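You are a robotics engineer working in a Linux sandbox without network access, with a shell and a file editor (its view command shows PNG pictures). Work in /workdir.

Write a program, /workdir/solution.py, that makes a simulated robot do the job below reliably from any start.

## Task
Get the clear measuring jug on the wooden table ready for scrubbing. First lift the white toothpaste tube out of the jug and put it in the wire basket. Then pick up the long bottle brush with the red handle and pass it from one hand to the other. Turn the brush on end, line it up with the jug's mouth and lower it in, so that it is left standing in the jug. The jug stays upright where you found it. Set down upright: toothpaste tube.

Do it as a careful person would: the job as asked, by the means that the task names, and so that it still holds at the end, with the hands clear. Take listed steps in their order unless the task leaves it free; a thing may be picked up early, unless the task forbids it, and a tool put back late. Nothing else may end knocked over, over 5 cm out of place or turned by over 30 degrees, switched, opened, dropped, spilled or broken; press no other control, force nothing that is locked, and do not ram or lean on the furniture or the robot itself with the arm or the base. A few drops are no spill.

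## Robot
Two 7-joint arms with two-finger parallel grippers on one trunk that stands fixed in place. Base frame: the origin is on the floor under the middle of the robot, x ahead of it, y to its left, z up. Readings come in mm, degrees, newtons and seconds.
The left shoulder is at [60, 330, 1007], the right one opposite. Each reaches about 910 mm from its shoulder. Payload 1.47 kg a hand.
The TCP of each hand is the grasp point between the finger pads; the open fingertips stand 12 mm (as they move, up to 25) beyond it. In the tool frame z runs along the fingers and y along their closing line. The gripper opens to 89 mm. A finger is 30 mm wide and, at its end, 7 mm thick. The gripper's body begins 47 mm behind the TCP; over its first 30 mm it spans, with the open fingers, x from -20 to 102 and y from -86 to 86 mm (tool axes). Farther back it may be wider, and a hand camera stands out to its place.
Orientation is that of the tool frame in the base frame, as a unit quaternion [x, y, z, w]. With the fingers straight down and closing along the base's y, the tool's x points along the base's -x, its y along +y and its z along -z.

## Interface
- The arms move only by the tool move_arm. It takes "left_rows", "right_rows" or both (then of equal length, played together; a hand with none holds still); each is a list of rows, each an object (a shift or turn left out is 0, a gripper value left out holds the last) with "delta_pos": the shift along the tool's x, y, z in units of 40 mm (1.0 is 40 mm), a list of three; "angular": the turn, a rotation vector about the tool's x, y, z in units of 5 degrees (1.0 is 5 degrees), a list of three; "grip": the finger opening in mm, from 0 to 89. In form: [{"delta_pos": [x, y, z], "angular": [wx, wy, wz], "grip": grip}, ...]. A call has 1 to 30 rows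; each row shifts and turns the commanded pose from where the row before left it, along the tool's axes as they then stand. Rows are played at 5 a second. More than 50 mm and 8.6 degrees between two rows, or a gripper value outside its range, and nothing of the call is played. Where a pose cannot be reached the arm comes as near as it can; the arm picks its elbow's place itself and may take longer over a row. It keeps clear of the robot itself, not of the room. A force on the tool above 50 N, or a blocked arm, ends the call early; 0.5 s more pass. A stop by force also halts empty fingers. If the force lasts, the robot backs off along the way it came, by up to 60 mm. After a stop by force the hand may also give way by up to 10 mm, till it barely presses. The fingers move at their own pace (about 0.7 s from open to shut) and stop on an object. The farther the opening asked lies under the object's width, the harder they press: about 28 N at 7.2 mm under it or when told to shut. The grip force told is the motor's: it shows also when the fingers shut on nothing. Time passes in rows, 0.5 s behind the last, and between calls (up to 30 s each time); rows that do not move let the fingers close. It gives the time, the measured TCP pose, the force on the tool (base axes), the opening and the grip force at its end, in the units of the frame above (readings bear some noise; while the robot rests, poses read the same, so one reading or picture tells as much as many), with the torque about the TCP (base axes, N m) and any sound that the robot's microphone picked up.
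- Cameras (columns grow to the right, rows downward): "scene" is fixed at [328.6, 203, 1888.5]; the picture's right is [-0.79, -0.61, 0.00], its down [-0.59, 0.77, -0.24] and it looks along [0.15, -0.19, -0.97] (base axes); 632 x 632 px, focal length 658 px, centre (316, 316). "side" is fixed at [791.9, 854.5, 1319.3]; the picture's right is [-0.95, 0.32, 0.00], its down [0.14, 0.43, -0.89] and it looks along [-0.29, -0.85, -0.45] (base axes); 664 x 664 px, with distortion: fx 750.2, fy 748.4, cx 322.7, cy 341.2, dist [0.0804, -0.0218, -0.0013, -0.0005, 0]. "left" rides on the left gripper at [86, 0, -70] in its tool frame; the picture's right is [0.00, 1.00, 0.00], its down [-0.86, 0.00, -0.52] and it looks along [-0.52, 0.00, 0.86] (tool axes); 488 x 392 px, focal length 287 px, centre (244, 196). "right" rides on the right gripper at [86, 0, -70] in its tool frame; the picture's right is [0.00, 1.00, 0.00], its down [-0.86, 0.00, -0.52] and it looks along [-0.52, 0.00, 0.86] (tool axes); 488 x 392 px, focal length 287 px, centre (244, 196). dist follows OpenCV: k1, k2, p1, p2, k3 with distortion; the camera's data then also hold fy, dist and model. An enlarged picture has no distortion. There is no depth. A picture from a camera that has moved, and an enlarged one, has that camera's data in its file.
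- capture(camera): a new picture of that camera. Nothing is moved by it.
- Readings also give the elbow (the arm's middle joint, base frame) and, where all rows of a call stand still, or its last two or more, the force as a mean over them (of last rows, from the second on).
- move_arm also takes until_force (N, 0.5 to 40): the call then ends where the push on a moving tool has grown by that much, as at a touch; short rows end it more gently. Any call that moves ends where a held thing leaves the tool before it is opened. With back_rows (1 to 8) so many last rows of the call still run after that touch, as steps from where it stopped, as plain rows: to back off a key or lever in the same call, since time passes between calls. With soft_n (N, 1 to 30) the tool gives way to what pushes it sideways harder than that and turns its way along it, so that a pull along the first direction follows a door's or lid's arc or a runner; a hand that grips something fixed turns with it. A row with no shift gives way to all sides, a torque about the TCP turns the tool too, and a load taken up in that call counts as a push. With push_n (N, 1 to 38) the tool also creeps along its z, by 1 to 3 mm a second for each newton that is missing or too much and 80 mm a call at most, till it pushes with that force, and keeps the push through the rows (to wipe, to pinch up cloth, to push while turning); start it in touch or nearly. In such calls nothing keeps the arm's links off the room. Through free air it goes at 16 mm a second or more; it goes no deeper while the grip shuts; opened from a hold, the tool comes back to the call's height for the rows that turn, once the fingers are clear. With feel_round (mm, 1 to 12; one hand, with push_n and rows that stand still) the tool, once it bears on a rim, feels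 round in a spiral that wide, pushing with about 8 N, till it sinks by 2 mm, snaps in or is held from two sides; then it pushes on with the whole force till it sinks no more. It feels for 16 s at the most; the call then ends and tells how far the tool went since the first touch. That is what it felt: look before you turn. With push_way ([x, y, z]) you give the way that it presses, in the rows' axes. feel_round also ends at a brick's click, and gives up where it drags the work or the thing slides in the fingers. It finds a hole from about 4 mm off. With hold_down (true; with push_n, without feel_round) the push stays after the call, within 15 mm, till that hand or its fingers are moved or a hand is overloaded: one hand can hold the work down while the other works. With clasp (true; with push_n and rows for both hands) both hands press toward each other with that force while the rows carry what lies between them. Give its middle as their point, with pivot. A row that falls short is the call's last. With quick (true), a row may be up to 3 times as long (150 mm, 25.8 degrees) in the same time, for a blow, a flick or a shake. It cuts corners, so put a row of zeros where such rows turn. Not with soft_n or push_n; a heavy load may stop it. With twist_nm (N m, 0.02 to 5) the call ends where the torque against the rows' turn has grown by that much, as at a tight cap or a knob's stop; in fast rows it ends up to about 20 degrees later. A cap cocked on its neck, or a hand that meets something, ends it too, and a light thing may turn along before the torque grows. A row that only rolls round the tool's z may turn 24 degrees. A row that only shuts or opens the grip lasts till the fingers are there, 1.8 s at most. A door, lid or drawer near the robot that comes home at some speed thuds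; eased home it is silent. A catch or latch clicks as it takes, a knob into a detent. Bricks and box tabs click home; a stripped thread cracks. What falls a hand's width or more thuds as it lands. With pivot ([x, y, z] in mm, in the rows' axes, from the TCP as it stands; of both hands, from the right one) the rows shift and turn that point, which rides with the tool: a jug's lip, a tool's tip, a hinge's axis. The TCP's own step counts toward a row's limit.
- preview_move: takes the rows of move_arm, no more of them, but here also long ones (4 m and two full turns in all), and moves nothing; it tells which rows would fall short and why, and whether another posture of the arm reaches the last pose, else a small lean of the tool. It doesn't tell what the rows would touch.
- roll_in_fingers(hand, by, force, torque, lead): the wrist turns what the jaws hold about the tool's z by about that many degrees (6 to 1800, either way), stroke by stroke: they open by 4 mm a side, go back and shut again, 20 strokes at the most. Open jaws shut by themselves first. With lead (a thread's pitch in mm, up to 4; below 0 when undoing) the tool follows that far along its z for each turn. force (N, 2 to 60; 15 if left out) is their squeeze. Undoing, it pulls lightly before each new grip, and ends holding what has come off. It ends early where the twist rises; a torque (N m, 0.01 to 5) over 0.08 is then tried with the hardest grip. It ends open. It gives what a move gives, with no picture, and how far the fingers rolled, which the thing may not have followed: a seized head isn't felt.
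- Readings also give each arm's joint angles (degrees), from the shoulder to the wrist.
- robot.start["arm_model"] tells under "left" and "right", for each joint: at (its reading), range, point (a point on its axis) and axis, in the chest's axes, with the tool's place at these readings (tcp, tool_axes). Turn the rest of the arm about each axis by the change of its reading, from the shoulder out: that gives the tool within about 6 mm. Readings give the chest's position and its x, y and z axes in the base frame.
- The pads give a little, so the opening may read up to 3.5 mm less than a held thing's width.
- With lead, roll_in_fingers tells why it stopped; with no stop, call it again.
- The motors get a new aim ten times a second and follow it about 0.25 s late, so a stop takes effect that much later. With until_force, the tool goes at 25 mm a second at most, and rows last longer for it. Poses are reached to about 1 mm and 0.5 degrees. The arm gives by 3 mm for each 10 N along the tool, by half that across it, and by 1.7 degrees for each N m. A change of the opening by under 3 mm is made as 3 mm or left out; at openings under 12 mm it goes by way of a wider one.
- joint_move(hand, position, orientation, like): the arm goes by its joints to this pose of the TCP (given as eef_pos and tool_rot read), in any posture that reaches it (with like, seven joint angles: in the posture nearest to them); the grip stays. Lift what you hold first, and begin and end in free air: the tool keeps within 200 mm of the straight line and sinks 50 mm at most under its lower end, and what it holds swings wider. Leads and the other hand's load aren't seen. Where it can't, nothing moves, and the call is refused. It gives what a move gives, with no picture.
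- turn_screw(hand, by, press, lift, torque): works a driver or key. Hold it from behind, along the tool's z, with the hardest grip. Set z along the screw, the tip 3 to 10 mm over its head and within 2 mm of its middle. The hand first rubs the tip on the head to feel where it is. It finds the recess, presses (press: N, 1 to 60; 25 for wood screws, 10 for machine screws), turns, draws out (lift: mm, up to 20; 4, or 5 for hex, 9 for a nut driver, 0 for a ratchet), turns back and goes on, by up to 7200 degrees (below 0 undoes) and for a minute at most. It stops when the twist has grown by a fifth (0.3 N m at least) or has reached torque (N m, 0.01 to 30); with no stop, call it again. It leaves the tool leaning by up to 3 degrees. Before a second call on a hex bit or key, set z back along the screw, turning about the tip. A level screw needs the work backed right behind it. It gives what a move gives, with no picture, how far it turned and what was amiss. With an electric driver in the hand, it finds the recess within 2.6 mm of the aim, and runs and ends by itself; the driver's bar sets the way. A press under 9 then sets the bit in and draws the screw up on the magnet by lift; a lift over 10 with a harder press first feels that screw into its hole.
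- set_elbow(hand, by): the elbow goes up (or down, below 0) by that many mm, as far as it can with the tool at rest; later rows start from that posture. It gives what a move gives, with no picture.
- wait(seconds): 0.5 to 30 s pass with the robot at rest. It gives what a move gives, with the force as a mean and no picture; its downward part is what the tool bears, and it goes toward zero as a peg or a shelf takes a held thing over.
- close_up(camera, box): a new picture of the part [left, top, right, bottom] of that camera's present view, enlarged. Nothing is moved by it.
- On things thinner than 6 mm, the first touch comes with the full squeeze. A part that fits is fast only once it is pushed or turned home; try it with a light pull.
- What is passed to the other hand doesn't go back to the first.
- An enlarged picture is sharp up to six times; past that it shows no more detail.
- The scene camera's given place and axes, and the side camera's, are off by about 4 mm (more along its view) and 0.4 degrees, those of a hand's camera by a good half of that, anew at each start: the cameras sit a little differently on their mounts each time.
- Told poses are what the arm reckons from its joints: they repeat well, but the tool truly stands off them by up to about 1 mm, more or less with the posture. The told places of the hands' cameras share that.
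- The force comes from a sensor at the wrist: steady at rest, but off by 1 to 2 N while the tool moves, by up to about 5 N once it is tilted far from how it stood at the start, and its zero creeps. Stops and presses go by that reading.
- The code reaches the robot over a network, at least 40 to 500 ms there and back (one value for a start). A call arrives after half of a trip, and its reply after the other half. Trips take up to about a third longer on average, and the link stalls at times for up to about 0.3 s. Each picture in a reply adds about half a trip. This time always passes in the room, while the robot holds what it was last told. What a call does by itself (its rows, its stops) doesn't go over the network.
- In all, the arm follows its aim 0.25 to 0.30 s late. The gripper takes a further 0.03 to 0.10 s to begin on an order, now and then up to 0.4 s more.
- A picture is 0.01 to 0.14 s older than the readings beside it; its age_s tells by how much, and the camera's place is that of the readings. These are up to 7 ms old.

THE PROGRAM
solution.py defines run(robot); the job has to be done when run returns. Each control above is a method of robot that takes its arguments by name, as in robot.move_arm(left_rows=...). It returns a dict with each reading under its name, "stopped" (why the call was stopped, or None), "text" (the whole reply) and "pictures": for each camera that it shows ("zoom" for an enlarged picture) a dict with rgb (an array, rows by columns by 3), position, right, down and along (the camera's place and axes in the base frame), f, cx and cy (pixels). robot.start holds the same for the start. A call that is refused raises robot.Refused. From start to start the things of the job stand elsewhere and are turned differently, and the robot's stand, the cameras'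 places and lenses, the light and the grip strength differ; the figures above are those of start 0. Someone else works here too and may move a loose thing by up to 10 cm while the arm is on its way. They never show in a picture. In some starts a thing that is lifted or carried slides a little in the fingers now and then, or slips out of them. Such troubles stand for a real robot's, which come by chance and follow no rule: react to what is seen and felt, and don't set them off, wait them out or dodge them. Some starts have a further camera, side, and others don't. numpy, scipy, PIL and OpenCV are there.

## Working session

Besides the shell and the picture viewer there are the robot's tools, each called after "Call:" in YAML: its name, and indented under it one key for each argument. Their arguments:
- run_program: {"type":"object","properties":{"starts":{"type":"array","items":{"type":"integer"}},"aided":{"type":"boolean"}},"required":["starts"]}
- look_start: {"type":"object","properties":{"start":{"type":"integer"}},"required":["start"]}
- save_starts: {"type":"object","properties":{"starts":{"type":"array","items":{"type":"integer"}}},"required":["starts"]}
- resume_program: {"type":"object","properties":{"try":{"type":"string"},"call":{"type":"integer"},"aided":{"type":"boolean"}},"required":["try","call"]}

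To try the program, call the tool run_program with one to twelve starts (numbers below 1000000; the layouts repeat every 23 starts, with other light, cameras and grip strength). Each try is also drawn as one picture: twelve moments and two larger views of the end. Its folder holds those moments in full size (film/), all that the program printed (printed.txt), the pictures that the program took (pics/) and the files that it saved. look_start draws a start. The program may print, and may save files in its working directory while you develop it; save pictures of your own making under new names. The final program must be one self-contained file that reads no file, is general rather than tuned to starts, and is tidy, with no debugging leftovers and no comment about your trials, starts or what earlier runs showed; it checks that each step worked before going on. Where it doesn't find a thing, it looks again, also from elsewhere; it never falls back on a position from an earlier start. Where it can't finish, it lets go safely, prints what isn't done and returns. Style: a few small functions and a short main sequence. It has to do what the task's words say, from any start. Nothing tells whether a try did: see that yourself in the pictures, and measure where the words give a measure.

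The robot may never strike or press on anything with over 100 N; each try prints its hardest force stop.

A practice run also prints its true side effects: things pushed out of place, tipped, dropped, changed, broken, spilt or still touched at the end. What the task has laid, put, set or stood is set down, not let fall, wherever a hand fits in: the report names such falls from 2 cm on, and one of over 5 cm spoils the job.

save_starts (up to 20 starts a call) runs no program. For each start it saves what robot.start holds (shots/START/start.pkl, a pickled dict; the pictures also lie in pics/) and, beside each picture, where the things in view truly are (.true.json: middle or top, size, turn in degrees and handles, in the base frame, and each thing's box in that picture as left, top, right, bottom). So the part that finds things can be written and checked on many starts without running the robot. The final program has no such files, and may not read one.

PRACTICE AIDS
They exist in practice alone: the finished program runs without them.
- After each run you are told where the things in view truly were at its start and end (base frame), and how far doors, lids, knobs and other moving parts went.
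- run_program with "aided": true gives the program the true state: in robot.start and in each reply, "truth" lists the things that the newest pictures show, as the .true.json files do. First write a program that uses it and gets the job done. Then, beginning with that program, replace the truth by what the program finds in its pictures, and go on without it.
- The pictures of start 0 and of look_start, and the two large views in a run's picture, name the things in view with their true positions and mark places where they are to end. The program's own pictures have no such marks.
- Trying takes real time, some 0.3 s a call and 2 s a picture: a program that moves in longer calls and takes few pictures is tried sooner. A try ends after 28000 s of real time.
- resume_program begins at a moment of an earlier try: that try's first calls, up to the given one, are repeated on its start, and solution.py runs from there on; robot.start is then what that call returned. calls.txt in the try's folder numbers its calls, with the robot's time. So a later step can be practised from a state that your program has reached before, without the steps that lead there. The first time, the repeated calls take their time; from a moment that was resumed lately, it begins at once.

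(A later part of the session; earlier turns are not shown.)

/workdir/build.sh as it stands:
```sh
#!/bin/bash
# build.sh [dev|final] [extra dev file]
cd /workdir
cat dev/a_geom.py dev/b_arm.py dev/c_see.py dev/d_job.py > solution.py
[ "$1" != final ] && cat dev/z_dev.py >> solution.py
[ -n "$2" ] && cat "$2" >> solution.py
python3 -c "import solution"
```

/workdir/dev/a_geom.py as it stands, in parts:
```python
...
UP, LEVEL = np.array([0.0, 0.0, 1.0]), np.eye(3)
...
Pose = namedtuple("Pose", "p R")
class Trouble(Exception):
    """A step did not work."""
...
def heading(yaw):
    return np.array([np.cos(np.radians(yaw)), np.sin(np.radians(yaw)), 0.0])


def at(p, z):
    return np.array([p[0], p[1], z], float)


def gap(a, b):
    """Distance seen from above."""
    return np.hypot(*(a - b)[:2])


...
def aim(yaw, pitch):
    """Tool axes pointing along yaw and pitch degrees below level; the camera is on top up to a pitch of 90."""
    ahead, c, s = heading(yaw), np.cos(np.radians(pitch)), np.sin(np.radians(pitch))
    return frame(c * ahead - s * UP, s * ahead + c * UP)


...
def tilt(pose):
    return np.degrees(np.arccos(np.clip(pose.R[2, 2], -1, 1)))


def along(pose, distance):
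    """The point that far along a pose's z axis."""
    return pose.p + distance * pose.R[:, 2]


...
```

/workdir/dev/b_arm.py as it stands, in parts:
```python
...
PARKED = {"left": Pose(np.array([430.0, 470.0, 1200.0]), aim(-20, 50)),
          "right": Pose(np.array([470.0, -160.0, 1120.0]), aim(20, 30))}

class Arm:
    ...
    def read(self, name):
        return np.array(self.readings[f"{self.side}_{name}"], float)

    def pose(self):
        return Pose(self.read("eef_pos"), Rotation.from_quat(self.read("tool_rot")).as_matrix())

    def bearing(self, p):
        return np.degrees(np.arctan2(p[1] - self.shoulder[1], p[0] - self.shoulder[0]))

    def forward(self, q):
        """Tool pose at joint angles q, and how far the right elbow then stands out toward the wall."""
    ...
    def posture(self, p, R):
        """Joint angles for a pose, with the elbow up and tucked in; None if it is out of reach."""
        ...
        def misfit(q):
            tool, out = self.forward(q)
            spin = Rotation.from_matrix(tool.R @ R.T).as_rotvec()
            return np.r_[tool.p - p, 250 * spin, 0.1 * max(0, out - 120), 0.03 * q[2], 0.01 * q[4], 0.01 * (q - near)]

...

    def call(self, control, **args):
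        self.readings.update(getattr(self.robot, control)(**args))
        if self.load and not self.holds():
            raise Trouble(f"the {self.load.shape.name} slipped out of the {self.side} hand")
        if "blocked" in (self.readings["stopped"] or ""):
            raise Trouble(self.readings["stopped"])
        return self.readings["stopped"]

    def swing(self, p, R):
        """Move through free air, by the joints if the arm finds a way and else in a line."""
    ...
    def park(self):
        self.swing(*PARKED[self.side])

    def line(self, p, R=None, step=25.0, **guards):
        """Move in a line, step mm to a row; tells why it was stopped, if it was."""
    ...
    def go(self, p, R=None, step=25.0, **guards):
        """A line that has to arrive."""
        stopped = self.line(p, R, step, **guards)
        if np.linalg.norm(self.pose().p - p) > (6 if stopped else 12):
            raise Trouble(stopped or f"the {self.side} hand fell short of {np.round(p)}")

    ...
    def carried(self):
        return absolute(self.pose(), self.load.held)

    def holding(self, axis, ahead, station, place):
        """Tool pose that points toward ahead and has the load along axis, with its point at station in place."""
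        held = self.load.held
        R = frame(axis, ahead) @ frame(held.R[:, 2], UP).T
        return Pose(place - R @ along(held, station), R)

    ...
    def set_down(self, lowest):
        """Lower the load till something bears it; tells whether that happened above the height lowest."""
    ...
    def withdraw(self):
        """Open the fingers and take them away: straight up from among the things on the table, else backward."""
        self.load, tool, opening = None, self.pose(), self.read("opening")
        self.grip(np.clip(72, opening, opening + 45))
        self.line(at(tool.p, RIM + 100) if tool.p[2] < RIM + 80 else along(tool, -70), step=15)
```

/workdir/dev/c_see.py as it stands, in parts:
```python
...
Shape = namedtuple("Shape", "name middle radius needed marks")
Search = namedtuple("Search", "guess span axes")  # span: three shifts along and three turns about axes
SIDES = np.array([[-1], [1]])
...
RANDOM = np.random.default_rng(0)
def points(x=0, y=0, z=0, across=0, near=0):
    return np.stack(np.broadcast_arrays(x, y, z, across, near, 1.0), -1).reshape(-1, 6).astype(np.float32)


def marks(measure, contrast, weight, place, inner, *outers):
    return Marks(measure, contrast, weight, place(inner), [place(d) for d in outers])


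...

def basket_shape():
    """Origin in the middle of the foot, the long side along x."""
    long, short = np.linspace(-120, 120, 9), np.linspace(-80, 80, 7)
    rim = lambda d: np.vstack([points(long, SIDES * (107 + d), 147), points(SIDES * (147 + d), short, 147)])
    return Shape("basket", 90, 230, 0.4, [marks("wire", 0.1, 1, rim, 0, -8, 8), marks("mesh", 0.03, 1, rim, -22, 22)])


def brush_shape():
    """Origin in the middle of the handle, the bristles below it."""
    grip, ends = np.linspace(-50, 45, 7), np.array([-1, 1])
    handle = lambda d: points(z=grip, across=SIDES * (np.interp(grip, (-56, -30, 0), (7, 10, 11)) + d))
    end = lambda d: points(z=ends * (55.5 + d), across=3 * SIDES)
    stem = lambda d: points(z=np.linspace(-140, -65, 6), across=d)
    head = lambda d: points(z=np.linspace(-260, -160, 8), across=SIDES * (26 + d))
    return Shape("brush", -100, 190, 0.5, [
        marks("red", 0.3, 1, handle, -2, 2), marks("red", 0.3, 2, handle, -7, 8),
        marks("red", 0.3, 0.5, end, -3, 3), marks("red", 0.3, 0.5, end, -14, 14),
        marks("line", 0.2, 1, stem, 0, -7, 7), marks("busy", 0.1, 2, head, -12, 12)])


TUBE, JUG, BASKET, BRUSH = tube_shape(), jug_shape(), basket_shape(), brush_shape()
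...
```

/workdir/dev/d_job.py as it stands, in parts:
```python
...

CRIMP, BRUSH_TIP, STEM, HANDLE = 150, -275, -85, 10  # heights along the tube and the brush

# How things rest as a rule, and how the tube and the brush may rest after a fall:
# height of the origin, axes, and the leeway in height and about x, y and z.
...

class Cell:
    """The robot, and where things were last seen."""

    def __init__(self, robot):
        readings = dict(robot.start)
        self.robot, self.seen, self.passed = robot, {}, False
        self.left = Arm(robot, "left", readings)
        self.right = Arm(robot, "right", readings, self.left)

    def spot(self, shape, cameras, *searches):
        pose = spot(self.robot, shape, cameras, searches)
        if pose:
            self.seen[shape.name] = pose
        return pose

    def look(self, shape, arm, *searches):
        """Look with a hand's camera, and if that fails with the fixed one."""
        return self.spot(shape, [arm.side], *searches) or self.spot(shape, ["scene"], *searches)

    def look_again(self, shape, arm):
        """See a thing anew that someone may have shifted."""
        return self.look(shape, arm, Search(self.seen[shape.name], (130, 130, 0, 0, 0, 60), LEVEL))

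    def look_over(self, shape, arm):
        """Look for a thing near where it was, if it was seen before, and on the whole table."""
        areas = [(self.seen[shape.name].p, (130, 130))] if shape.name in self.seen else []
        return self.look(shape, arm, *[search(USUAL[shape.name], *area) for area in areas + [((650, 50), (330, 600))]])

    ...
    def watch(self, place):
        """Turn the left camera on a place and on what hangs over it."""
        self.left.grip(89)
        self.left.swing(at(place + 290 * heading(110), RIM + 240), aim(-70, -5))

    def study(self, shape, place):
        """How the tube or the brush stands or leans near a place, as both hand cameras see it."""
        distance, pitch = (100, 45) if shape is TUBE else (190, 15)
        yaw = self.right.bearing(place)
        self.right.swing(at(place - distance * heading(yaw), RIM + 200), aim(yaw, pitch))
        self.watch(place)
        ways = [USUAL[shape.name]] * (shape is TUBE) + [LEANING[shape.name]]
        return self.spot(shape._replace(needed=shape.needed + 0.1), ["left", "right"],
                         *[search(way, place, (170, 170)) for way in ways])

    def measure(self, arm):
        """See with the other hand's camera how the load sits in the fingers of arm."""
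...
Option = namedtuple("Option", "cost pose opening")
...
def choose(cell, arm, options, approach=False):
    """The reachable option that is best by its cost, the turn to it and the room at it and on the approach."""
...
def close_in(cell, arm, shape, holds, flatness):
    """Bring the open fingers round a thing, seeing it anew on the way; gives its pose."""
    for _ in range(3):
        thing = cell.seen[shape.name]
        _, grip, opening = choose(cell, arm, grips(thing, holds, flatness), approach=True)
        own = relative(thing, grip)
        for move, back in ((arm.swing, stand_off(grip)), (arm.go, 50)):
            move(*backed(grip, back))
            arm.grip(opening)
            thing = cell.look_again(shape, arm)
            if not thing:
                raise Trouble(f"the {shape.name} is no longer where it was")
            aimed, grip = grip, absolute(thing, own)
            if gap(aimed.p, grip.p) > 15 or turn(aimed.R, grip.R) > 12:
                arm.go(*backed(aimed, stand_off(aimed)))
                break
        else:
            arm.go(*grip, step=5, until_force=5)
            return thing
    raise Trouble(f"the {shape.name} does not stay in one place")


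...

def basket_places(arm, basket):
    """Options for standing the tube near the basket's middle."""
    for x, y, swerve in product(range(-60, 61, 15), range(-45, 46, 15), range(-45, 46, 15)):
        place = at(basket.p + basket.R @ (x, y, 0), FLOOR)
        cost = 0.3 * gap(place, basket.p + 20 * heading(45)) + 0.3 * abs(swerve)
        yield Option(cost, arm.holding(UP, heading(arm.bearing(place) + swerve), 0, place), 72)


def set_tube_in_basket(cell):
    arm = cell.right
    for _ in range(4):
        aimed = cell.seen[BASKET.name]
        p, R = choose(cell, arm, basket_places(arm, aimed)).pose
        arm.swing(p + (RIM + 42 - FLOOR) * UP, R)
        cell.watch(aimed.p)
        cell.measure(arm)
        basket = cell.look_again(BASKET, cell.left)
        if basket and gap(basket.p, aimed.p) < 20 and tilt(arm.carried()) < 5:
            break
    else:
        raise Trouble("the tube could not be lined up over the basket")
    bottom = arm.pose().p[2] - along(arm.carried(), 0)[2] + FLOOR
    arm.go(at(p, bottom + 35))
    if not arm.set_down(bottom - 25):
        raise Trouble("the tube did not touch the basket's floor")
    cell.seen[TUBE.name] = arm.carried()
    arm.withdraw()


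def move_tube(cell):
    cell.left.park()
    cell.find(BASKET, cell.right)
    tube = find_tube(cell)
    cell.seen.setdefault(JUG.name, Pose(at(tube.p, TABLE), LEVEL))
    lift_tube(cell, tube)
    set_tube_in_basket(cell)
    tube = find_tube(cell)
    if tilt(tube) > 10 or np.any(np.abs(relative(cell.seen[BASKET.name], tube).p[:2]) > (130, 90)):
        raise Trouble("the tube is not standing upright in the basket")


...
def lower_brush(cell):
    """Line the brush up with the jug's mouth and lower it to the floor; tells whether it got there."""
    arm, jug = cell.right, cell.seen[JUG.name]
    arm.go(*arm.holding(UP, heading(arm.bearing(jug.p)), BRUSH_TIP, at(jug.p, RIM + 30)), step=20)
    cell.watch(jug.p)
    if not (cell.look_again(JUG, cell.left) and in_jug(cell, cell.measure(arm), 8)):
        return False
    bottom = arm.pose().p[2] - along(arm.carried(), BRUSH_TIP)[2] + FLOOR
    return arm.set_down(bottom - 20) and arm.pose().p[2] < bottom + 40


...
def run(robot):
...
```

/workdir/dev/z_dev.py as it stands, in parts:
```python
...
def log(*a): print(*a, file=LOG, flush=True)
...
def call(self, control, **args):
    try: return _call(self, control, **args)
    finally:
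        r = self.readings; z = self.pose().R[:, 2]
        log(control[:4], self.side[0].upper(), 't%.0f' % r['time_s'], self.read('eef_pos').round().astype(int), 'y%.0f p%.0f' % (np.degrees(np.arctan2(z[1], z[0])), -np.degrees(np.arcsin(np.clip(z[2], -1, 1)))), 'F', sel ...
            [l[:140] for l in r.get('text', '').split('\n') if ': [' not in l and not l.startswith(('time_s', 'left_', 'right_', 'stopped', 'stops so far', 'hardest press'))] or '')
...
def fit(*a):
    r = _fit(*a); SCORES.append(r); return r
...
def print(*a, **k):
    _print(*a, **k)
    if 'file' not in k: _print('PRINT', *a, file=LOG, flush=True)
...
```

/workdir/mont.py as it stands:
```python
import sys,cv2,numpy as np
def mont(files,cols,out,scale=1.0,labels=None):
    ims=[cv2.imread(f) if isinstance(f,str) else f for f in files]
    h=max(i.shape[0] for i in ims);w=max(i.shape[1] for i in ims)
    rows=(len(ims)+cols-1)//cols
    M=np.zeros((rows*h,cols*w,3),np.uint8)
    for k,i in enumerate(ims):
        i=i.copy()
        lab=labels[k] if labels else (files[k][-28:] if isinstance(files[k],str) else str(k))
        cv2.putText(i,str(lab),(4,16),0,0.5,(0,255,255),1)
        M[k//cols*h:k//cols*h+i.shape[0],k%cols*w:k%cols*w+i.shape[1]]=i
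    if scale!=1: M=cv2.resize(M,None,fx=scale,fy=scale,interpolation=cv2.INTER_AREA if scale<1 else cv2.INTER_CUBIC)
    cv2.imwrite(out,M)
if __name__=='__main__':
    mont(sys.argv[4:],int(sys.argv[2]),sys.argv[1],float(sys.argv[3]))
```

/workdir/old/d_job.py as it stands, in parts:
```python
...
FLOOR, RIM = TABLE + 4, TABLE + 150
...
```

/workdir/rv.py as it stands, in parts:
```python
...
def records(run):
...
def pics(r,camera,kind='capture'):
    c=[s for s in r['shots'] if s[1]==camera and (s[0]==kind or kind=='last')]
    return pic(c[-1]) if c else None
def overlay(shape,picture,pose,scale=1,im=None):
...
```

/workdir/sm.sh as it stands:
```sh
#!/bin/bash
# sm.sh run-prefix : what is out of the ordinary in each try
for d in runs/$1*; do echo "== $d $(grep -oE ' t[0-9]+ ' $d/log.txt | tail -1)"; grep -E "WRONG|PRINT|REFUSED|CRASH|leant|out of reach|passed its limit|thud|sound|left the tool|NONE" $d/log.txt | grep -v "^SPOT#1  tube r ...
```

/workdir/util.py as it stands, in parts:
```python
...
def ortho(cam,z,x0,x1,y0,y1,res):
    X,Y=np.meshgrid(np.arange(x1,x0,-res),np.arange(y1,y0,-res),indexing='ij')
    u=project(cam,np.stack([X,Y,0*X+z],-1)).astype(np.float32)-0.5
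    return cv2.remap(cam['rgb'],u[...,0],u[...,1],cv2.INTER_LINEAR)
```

View /workdir/v/a.png

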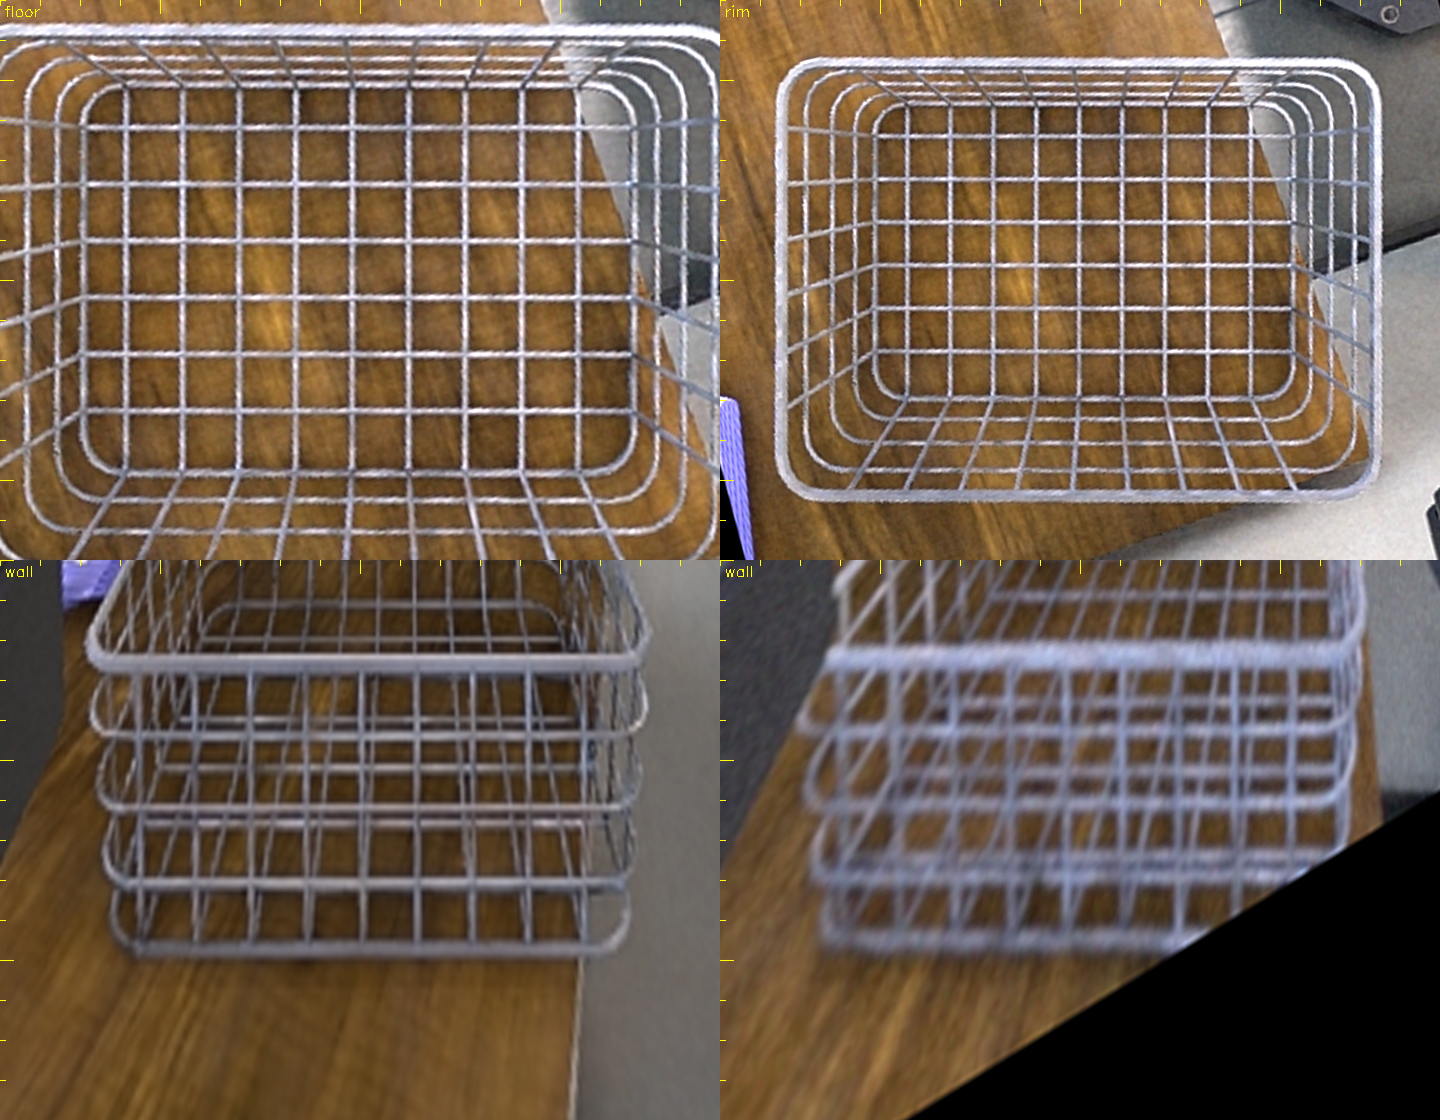

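```bash
cd /workdir; cat > t10.py <<'E'
from rv import *
def model(wr,wh,wg,wm):
    long, short = 28.3*np.arange(-4,5), 28.3*np.arange(-2.5,3)
    def hoop(z):
        def f(d):
            zz=np.reshape(z,(-1,1,1))
            return np.vstack([points(long[1:]-14, SIDES*(97+zz/14+d), zz), points(SIDES*(137.5+zz/14+d), short[1:]-14, zz)])
        return f
    def ribs(d):
        zz=np.reshape((20,92,130),(-1,1,1))
        return np.vstack([points(long+d, SIDES*(97+zz/14), zz), points(SIDES*(137.5+zz/14), short+d, zz)])
    floor=lambda d: np.vstack([points(long+d, np.array([[-57],[0],[57]]),3), points(np.array([[-99],[-42],[42],[99]]),short+d,3)])
    return Shape("basket",90,230,0.4,[marks("wire",0.1,wr,hoop(147),0,-8,8),marks("wire",0.1,wh,hoop((3,38,75,111)),0,-6,6),
        marks("wire",0.1,wg,ribs,0,-7,7),marks("wire",0.1,wg,floor,0,-7,7),marks("mesh",0.03,wm,hoop(147),-22,22)])
if __name__=='__main__':
  recs=[r for run in sorted(glob.glob('runs/02[01]*')) for r in records(run) if r['shape']=='basket']
  M=model(*map(float,sys.argv[1:5]))
  for cam in ('left','right'):
    out=[]
    for r in [r for r in recs if r['cameras']==[cam]][:40 if cam=='left' else 12]:
        p=pics(r,cam);t=time.time()
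        st=fit(M,[p],Search(r['true'],(8,8,0,0,0,3),I))[1]
        g=Pose(r['true'].p+np.r_[RANDOM.uniform(-70,70,2),0],r['true'].R)
        e,s=fit(M,[p],Search(g,(130,130,0,0,0,30),I) if cam=='left' else r['searches'][-1])
        off=fit(M,[p],Search(Pose(r['true'].p+60*heading(RANDOM.uniform(0,360)),r['true'].R),(8,8,0,0,0,3),I))[1]
        out.append((st,s,gap(e.p,r['true'].p),off,time.time()-t))
    o=np.array(out);bad=o[:,2]>12
    print(cam,len(o),'true min/med %.2f %.2f'%(o[:,0].min(),np.median(o[:,0])),'off max %.2f'%o[:,3].max(),'bad',[('%.2f/%.2f/%.0f'%tuple(x[:3])) for x in o[bad]],'err max %.0f'%o[~bad,2].max(),'%.1fs'%o[:,4].mean())
E
export OMP_NUM_THREADS=1; python3 t10.py 1 1 1 1 & python3 t10.py 1 1.5 1 0.3 > /tmp/b; wait; cat /tmp/b
```

```text
left 36 true min/med 0.24 0.40 off max 0.33 bad ['0.43/0.43/31', '0.27/0.29/104', '0.24/0.25/147', '0.24/0.26/103', '0.40/0.42/32', '0.30/0.31/26', '0.30/0.28/24', '0.37/0.38/25'] err max 10 1.0s
right 12 true min/med 0.56 0.65 off max 0.48 bad [] err max 8 3.4s
left 36 true min/med 0.31 0.40 off max 0.26 bad ['0.39/0.41/31', '0.32/0.33/25', '0.46/0.46/34', '0.34/0.34/22'] err max 10 1.1s
right 12 true min/med 0.49 0.59 off max 0.46 bad [] err max 8 3.5s
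```

```bash
cd /workdir; cat > t11.py <<'E'
from rv import *
from t10 import model
M=model(1,1.5,1,0.3)
recs=[r for run in sorted(glob.glob('runs/01[67]*/records.pkl')) for r in records(run[:-12]) if r['shape']=='basket' and r['t']>15]
ims=[];labs=[]
for r in recs:
  for cam in ('right','scene'):
    p=pics(r,cam)
    if p is None: continue
    st=fit(M,[p],Search(r['true'],(12,12,0,0,0,3),I))[1]
    g=Pose(r['true'].p+np.r_[RANDOM.uniform(-70,70,2),0],r['true'].R)
    e,s=fit(M,[p],Search(g,(130,130,0,0,0,30),I))
    print(r['id'],cam,'%.2f %.2f %.0f'%(st,s,gap(e.p,r['true'].p)))
    if cam=='right': ims.append(overlay(M,p,None));labs.append(r['id'])
mont(ims[:6],3,'v/a.png',1,labs)
E
OMP_NUM_THREADS=1 python3 t11.py
```

```text
016_start5#5 right 0.31 0.31 1
017_start0#5 right 0.26 0.27 27
017_start0#5 scene 0.44 0.44 20
017_start0#6 right 0.54 0.54 4
017_start0#6 scene 0.56 0.56 8
017_start1#5 right 0.27 0.27 4
017_start1#5 scene 0.45 0.45 6
017_start10#5 right 0.29 0.29 56
017_start10#5 scene 0.43 0.43 12
017_start2#5 right 0.30 0.30 1
017_start2#5 scene 0.48 0.48 9
017_start2#6 right 0.64 0.64 1
017_start2#6 scene 0.64 0.64 9
017_start3#5 right 0.28 0.29 25
017_start3#5 scene 0.32 0.32 5
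017_start6#5 right 0.30 0.30 6
017_start6#5 scene 0.30 0.30 8
017_start7#5 right 0.38 0.38 1
017_start7#5 scene 0.22 0.26 22
017_start9#5 right 0.31 0.33 33
017_start9#5 scene 0.31 0.31 15
```

View /workdir/v/a.png

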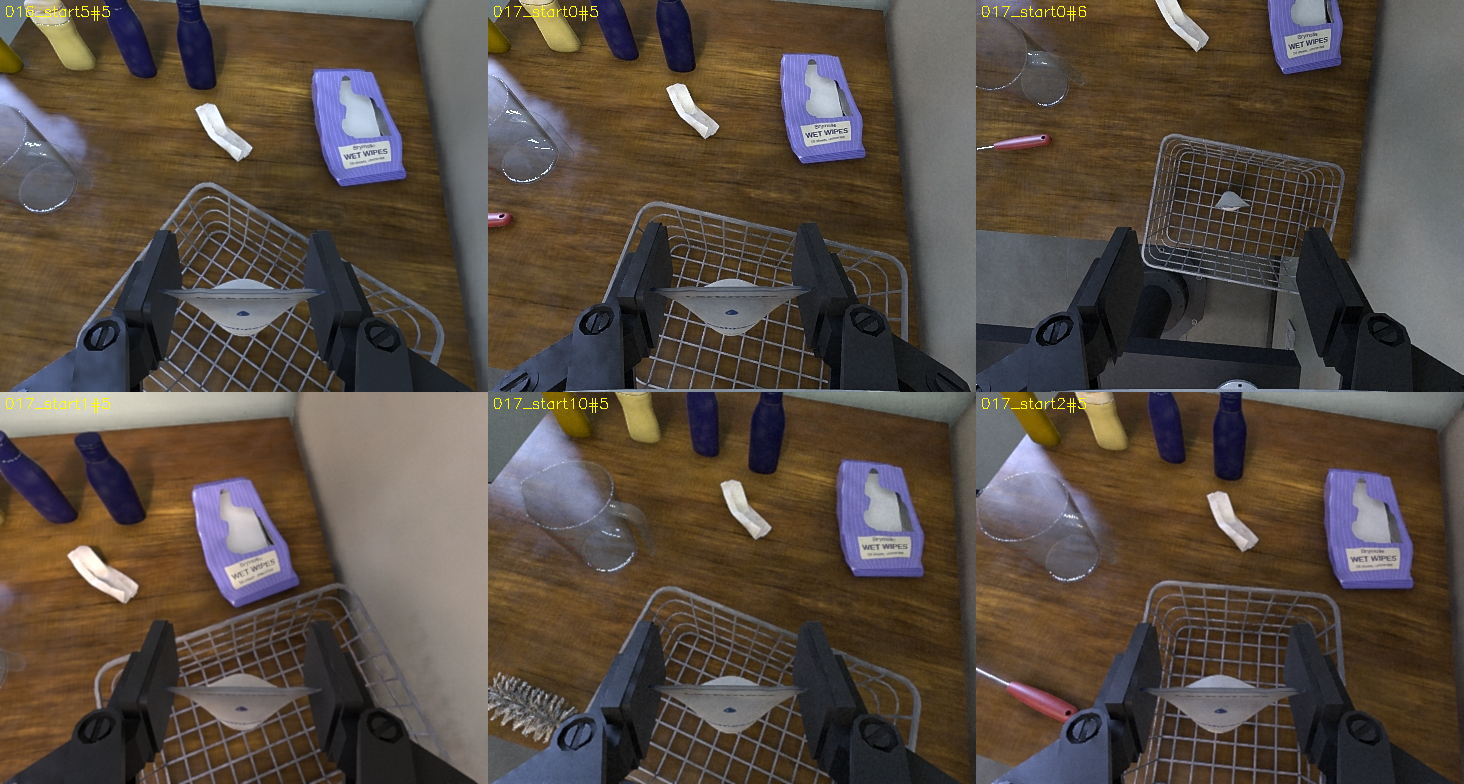

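```bash
cd /workdir; cat > t11.py <<'E'
from rv import *
from util import ortho
ims=[]
for run in ('020_start13','021_start12','021_start11'):
    r=records('runs/'+run)[0];p=pics(r,'right')
    im=ortho(p,750,350,950,-750,-350,1)[:,:,::-1].copy()
    for y in range(-750,-349,50): cv2.line(im,(-350-y,0),(-350-y,25 if y%100 else 600),(0,255,255),1)
    ims.append(im)
mont(ims,3,'v/a.png',1,['13 (lines y=-400..-700)','12','11'])
E
OMP_NUM_THREADS=1 python3 t11.py
cat > dev/x1.py <<'E'

def _run(robot):
    cell = Cell(robot); arm = cell.right
    cell.left.park()
    for x, y in ((510,-130),(560,-130),(620,-110),(510,-230),(560,-220),(620,-220),(510,-290),(570,-290),(570,-340),(620,-330),(660,-270),(560,-400),(660,-390)):
        p = np.array([x, y, 1092.]); R = aim(arm.bearing(p), 35)
        arm.swing(np.array([730, 100, 1092.]), aim(0, 35))
        log('--', x, y, arm.posture(p, R))
        try:
            arm.swing(p, R)
            for z in (1040, 990, 940, 1000): arm.go(at(p, z))
        except Trouble as t: log('TROUBLE', t)
E
python3 - <<'E'
s=open('/workdir/dev/b_arm.py').read()
s=s.replace("0.1 * max(0, out - 120), 0.03 * q[2], 0.01 * q[4]","0.1 * max(0, out - 140), 0.03 * q[2], 0.03 * q[4]")
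open('/workdir/dev/b_arm.py','w').write(s)
E
./build.sh dev dev/x1.py
```

```text
(no output)
```

View /workdir/v/a.png

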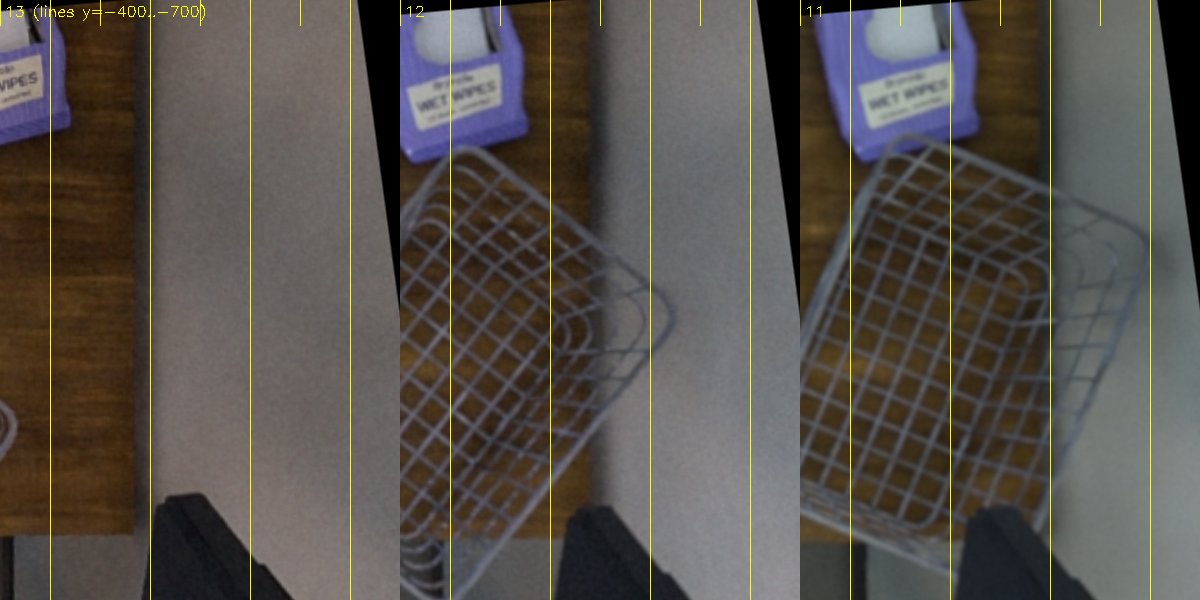

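Call:
run_program:
  starts: [11]
  aided: true

```text
start 11: the program ran to its end; ended at 139 s after 79 calls; force stops 0; side effects: none; picture: runs/022_start11/film.png
truly, at the start (base frame, mm): toothpaste tube middle [730.0, 9.0, 836.0], turned -90.0 degrees; basket top [583.0, -437.0, 755.0], turned 157.0 degrees; bottle brush middle [524.0, 228.0, 782.0], turned 48.0 degrees; measuring jug middle [730.0, -6.0, 822.0], turned -90.0 degrees
truly, at the end (base frame, mm): toothpaste tube middle [730.0, 9.0, 836.0], turned -90.0 degrees; basket top [583.0, -437.0, 755.0], turned 157.0 degrees; bottle brush middle [524.0, 228.0, 782.0], turned 48.0 degrees; measuring jug middle [730.0, -6.0, 822.0], turned -90.0 degrees; wire basket middle [583.0, -437.0, 825.0], turned 157.0 degrees; wet wipes pack middle [926.0, -429.0, 768.0]; fresh wet wipe middle [932.0, -433.0, 775.0], its own corners [[862.0, -483.0, 766.0], [862.0, -483.0, 767.0], [1017.0, -451.0, 776.0], [1017.0, -451.0, 776.0]], 54% lying open; wipe pile middle [935.0, -431.0, 762.0], turned -80.0 degrees; wet wipe middle [878.0, -186.0, 759.0], its own corners [[890.0, -167.0, 756.0], [925.0, -145.0, 753.0], [830.0, -233.0, 772.0], [838.0, -245.0, 750.0]], 27% lying open; navy bottle lid middle [994.0, -217.0, 922.0], turned to -0.0 degrees (shut 0.0, open 150.0); navy bottle middle [995.0, -217.0, 834.0], turned -86.0 degrees
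truly, parts that move: yellow bottle lid turns from 0 (shut) to 150 (open) degrees: -0 at the start, -0 to -0 on the way, -0 at the end; cream bottle lid turns from 0 (shut) to 150 (open) degrees: -0 at the start, -0 to -0 on the way, -0 at the end; navy bottle lid turns from 0 (shut) to 150 (open) degrees: -0 at the start, -0 to -0 on the way, -0 at the end; navy bottle lid turns from 0 (shut) to 150 (open) degrees: -0 at the start, -0 to -0 on the way, -0 at the end; navy bottle lid turns from 0 (shut) to 150 (open) degrees: -0 at the start, -0 to -0 on the way, -0 at the end
```

```bash
cd /workdir; grep -v "730  100\|729  \|731  " runs/022_start11/log.txt | sed -E "s/ F \[[^]]*\]//; s/ op [0-9. ]*q/ q/; s/  +/ /g; s/^(join|move) R t[0-9]+ \[ ?[0-9]+ -[0-9]+ ([0-9]+)\] y[-0-9]+ p[0-9]+/\2/; s/\.[0-9]//g" | cut -c1-150 | awk '/^--/{printf "\n"} {printf "%s | ", $0}'
```

```text
join L t3 [ 430 470 1200] y-20 p50 q [ -3 -38 -23 124 14 63 -48] out0  | 
-- 510 -130 [ 15 -26 11 148 23 2 -18] | 1092 q [ 18 -26 10 149 22 3 -17] out148  | 1039 q [ 26 -20 4 153 24 -8 -20] out148  | 991 q [ 41 -13 -12 157 18 -20 -16] out148  | 940 q [ 47 -3 -22 159 3 -31 -3] out121  | 1000 q [ 39 -15 -9 156 21 -18 -19] out150  | 
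-- 560 -130 [ 19 -16 2 141 4 0 -3] | 1092 q [ 20 -16 2 141 4 0 -4] out143  | 1040 q [ 23 -11 0 146 5 -10 -4] out135  | 990 q [ 28 -4 -6 149 2 -19 -2] out124  | 940 q [ 28 4 -6 150 -1 -29 2] out104  | 999 q [ 27 -6 -5 148 3 -17 -2] out127  | 
-- 620 -110 [ 28 -4 -7 129 -3 0 2] | 1092 q [ 33 -4 -12 129 -5 0 4] out128  | 1040 q [ 33 0 -12 133 -4 -9 4] out115  | 990 q [ 30 6 -10 136 -6 -17 6] out100  | 941 q [ 29 14 -10 137 -6 -26 7] out84  | 999 q [ 29 5 -9 135 -6 -16 6] out103  | 
-- 510 -230 [ 6 -33 8 153 19 4 -14] | 1092 q [ 7 -34 8 154 20 4 -15] out144  | 1040 q [ 13 -28 4 159 22 -7 -17] out153  | 990 q [ 25 -20 -7 163 19 -20 -16] out161  | 940 q [ 33 -9 -19 165 6 -33 -6] out148  | 1000 q [ 23 -21 -4 162 21 -17 -18] out161  | 
-- 560 -220 [ 8 -22. 4 145 9 1 -7] | 1092 q [ 9 -22 4 146 9 1 -7] out143  | 1040 q [ 13 -16 2 151 10 -9 -8] out143  | 990 q [ 20 -9 -6 154 6 -20 -6] out140  | 940 q [ 22 0 -9 155 0 -31 0] out126  | 1000 q [ 20 -11 -5 153 8 -18 -7] out143  | 
-- 620 -220 [ 13 -10 -2 135 -3 -0 2] | 1092 q [ 14 -10 -3 135 -3 0 3] out141  | 1039 q [ 12 -5 -2 140 -4 -9 4] out135  | 991 q [ 11 1 0 142 -1 -18 1] out128  | 939 q [ 11 9 0 144 0 -28 0] out119  | 999 q [ 11 0 0 142 -1 -17 1] out129  | 
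-- 510 -290 [ 2 -35 3 155 8 5 -6] | 1092 q [ 3 -36 3 156 8 5 -6] out144  | 1040 q [ 6 -30 2 161 9 -6 -7] out148  | 990 q [ 9 -22 -1 165 9 -18 -7] out149  | 940 q [ 13 -10 -6 167 4 -32 -4] out145  | 1001 q [ 8 -24 0 164 10 -16 -8] out149  | 
-- 570 -290 [ 3 -22 1 146. 3 1 -2] | 1092 q [ 4 -22 1 146 3 1 -3] out143  | 1040 q [ 6 -16 0 151 4 -9 -3] out143  | 990 q [ 9 -9 -4 154 2 -20 -2] out143  | 940 q [ 10 0 -6 155 -1 -31 1] out136  | 1000 q [ 9 -11 -3 153 3 -17 -3] out143  | 
-- 570 -340 [ -0 -22 -1 146 -2 1 2. ] | 1092 q [ 0 -23 -2 146 -2 1 2] out141  | 1040 q [ -2 -17 0 151 -3 -9 3] out139  | 990 q [ -3 -10 1 154 -2 -20 2] out139  | 939 q [ -4 0 2 156 0 -31 0] out141  | 1000 q [ -3 -11 1 154 -2 -18 2] out139  | 
-- 620 -330 [ 0 -12 -1 137 -1 -0. 1] | 1092 q [ 1 -12 -1 137 0 0 0] out141  | 1039 q [ 1 -7 -1 142 0 -9 0] out140  | 992 q [ 1 -1 -2 144 -2 -18 1] out141  | 939 q [ 1 8 -1 146 0 -28 0] out139  | 1000 q [ 1 -2 -1 144 1 -17 -1] out140  | 
-- 660 -270 [ 13 -4. -8. 128 -3 0 3. ] | 1092 q [ 19 -4 -13 129 -4 0 4] out142  | 1041 q [ 20 1 -14 133 3 -8 -3] out132  | 989 q [ 12 7 -8 136 -5 -17 5] out128  | 940 q [ 12 14 -8 137 -4 -26 5] out121  | 1000 q [ 13 5 -8 135 -3 -15 3] out129  | join R t120 [ 730 101 1092] y-0 p35 q [ 56 42 -29 64 -24 36 55] out-53  | 
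-- 560 -400 [ -5 -23 -4. 147 -8 1 6] | 1092 q [ -5 -24 -4 147 -8 1 6] out137  | 1039 q [ -9 -18 -1 152 -9 -9 7] out134  | 991 q [-15 -10 5 155 -6 -20 6] out134  | 940 q [-17 -1 8 157 0 -31 0] out145  | 1000 q [-14 -12 4 155 -8 -18 7] out132  | join R t131 [ 730 99 1092] y0 p35 q [ 52 40 -24 65 -30 36 58] out-45  | 
-- 660 -390 [ -5 -4. -0 128 -0 0 0] | 1092 q [ -4 -4 -2 129 1 0 -1] out144  | 1040 q [ -3 1 -2 133 1 -9 -1] out145  | 990 q [ -4 6 -2 136 0 -17 0] out147  | 940 q [ -4 14 -1 137 0 -26 0] out150  | 999 q [ -4 5 -2 135 0 -16 0] out147  | 
```

```bash
cd /workdir; cat > ed.py <<'E'
class Ed:
    def __init__(s,f): s.f='/workdir/dev/'+f; s.s=open(s.f).read()
    def sub(s,a,b):
        assert s.s.count(a)==1,(s.s.count(a),a)
        s.s=s.s.replace(a,b); s.save(); return s
    def between(s,a,b,new):
        i=s.s.index(a); j=s.s.index(b,i+1); s.s=s.s[:i]+new+s.s[j:]; s.save(); return s
    def save(s): open(s.f,'w').write(s.s)
E
python3 - <<'E'
from ed import Ed
Ed('c_see.py').between('def basket_shape','def brush_shape','''def basket_shape():
    """Origin in the middle of the foot, the long side along x."""
    long, short = 28.3 * np.arange(-4, 5), 28.3 * np.arange(-2.5, 3)

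    def walls(heights, out=0, aside=0):
        z = np.reshape(heights, (-1, 1, 1))
        return np.vstack([points(long + aside, SIDES * (97 + z / 14 + out), z),
                          points(SIDES * (137.5 + z / 14 + out), short + aside, z)])

    rim, hoops = lambda d: walls(147, d, 7), lambda d: walls((3, 38, 75, 111), d, 7)
    ribs = lambda d: walls((20, 92, 130), 0, d)
    floor = lambda d: np.vstack([points(long + d, 57 * SIDES, 3), points(70 * SIDES, short + d, 3)])
    return Shape("basket", 90, 230, 0.25, [
        marks("wire", 0.07, 1, rim, 0, -8, 8), marks("wire", 0.07, 1.5, hoops, 0, -6, 6),
        marks("wire", 0.07, 1, ribs, 0, -7, 7), marks("wire", 0.07, 1, floor, 0, -7, 7),
        marks("mesh", 0.03, 0.5, rim, -22, 22)])


''')
Ed('b_arm.py').sub('Pose(np.array([470.0, -160.0, 1120.0]), aim(20, 30))','Pose(np.array([560.0, -200.0, 1150.0]), aim(15, 45))')
e=Ed('d_job.py')
e.sub('''        distance, pitch = (100, 45) if shape is TUBE else (190, 15)
        yaw = self.right.bearing(place)
''','''        distance, pitch = (100, 45) if shape is TUBE else (190, 15)
        yaw, distance = self.right.bearing(place), min(distance, gap(place, self.right.shoulder) - CRAMPED + 40)
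''')
e.sub('# heights along the tube and the brush\n','# heights along the tube and the brush\nCRAMPED = 520  # with the hand nearer to the shoulder than this, the elbow swings out\n')
e.between('def basket_places','def move_tube','''def basket_places(arm, basket):
    """Options for standing the tube near the basket's middle."""
    for x, y, swerve in product(range(-60, 61, 15), range(-45, 46, 15), range(-30, 31, 15)):
        place = at(basket.p + basket.R @ (x, y, 0), FLOOR)
        cost = 0.3 * gap(place, basket.p) + 0.3 * max(0, CRAMPED - gap(place, arm.shoulder)) + abs(swerve)
        yield Option(cost, arm.holding(UP, heading(arm.bearing(place) + swerve), 0, place), 72)


def set_tube_in_basket(cell):
    arm = cell.right
    for _ in range(4):
        aimed = cell.seen[BASKET.name]
        p, R = choose(cell, arm, basket_places(arm, aimed)).pose
        arm.swing(p + (RIM + 42 - FLOOR) * UP, R)
        cell.watch(aimed.p)
        basket = cell.spot(BASKET, ["left", "right"], Search(aimed, (6, 6, 0, 0, 0, 2), LEVEL), shifted(aimed))
        cell.measure(arm)
        if basket and gap(basket.p, aimed.p) < 20 and tilt(arm.carried()) < 5:
            break
    else:
        raise Trouble("the tube could not be lined up over the basket")
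    bottom = arm.pose().p[2] - along(arm.carried(), 0)[2] + FLOOR
    if not arm.set_down(bottom - 25) or arm.pose().p[2] > bottom + 20:
        raise Trouble("the tube did not come to rest on the basket's floor")
    cell.seen[TUBE.name] = arm.carried()
    arm.withdraw()


''')
e.sub('''class Cell:''','''def shifted(pose):
    """Where someone may have pushed a thing."""
    return Search(pose, (130, 130, 0, 0, 0, 60), LEVEL)


class Cell:''')
e.between('    def look_again','    def look_over','')
e.sub('cell.look_again(shape, arm)','cell.look(shape, arm, shifted(thing))')
e.sub('cell.look_again(JUG, cell.left)','cell.look(JUG, cell.left, shifted(jug))')
z=Ed('z_dev.py')
z.sub('''def call(self, control, **args):
    try:''','''def call(self, control, **args):
    q0 = self.read('joint angles')
    try:''').sub("'out%.0f' % self.forward(self.read('joint angles'))[1]","'out%.0f' % max(self.forward(q0 + s * (self.read('joint angles') - q0))[1] for s in (0.25, 0.5, 0.75, 1))")
E
sed -i 's/|NONE" \$d/|NONE|out1[6-9][0-9]|out2[0-9][0-9]" $d/' sm.sh; ./build.sh dev
```

```text
(no output)
```

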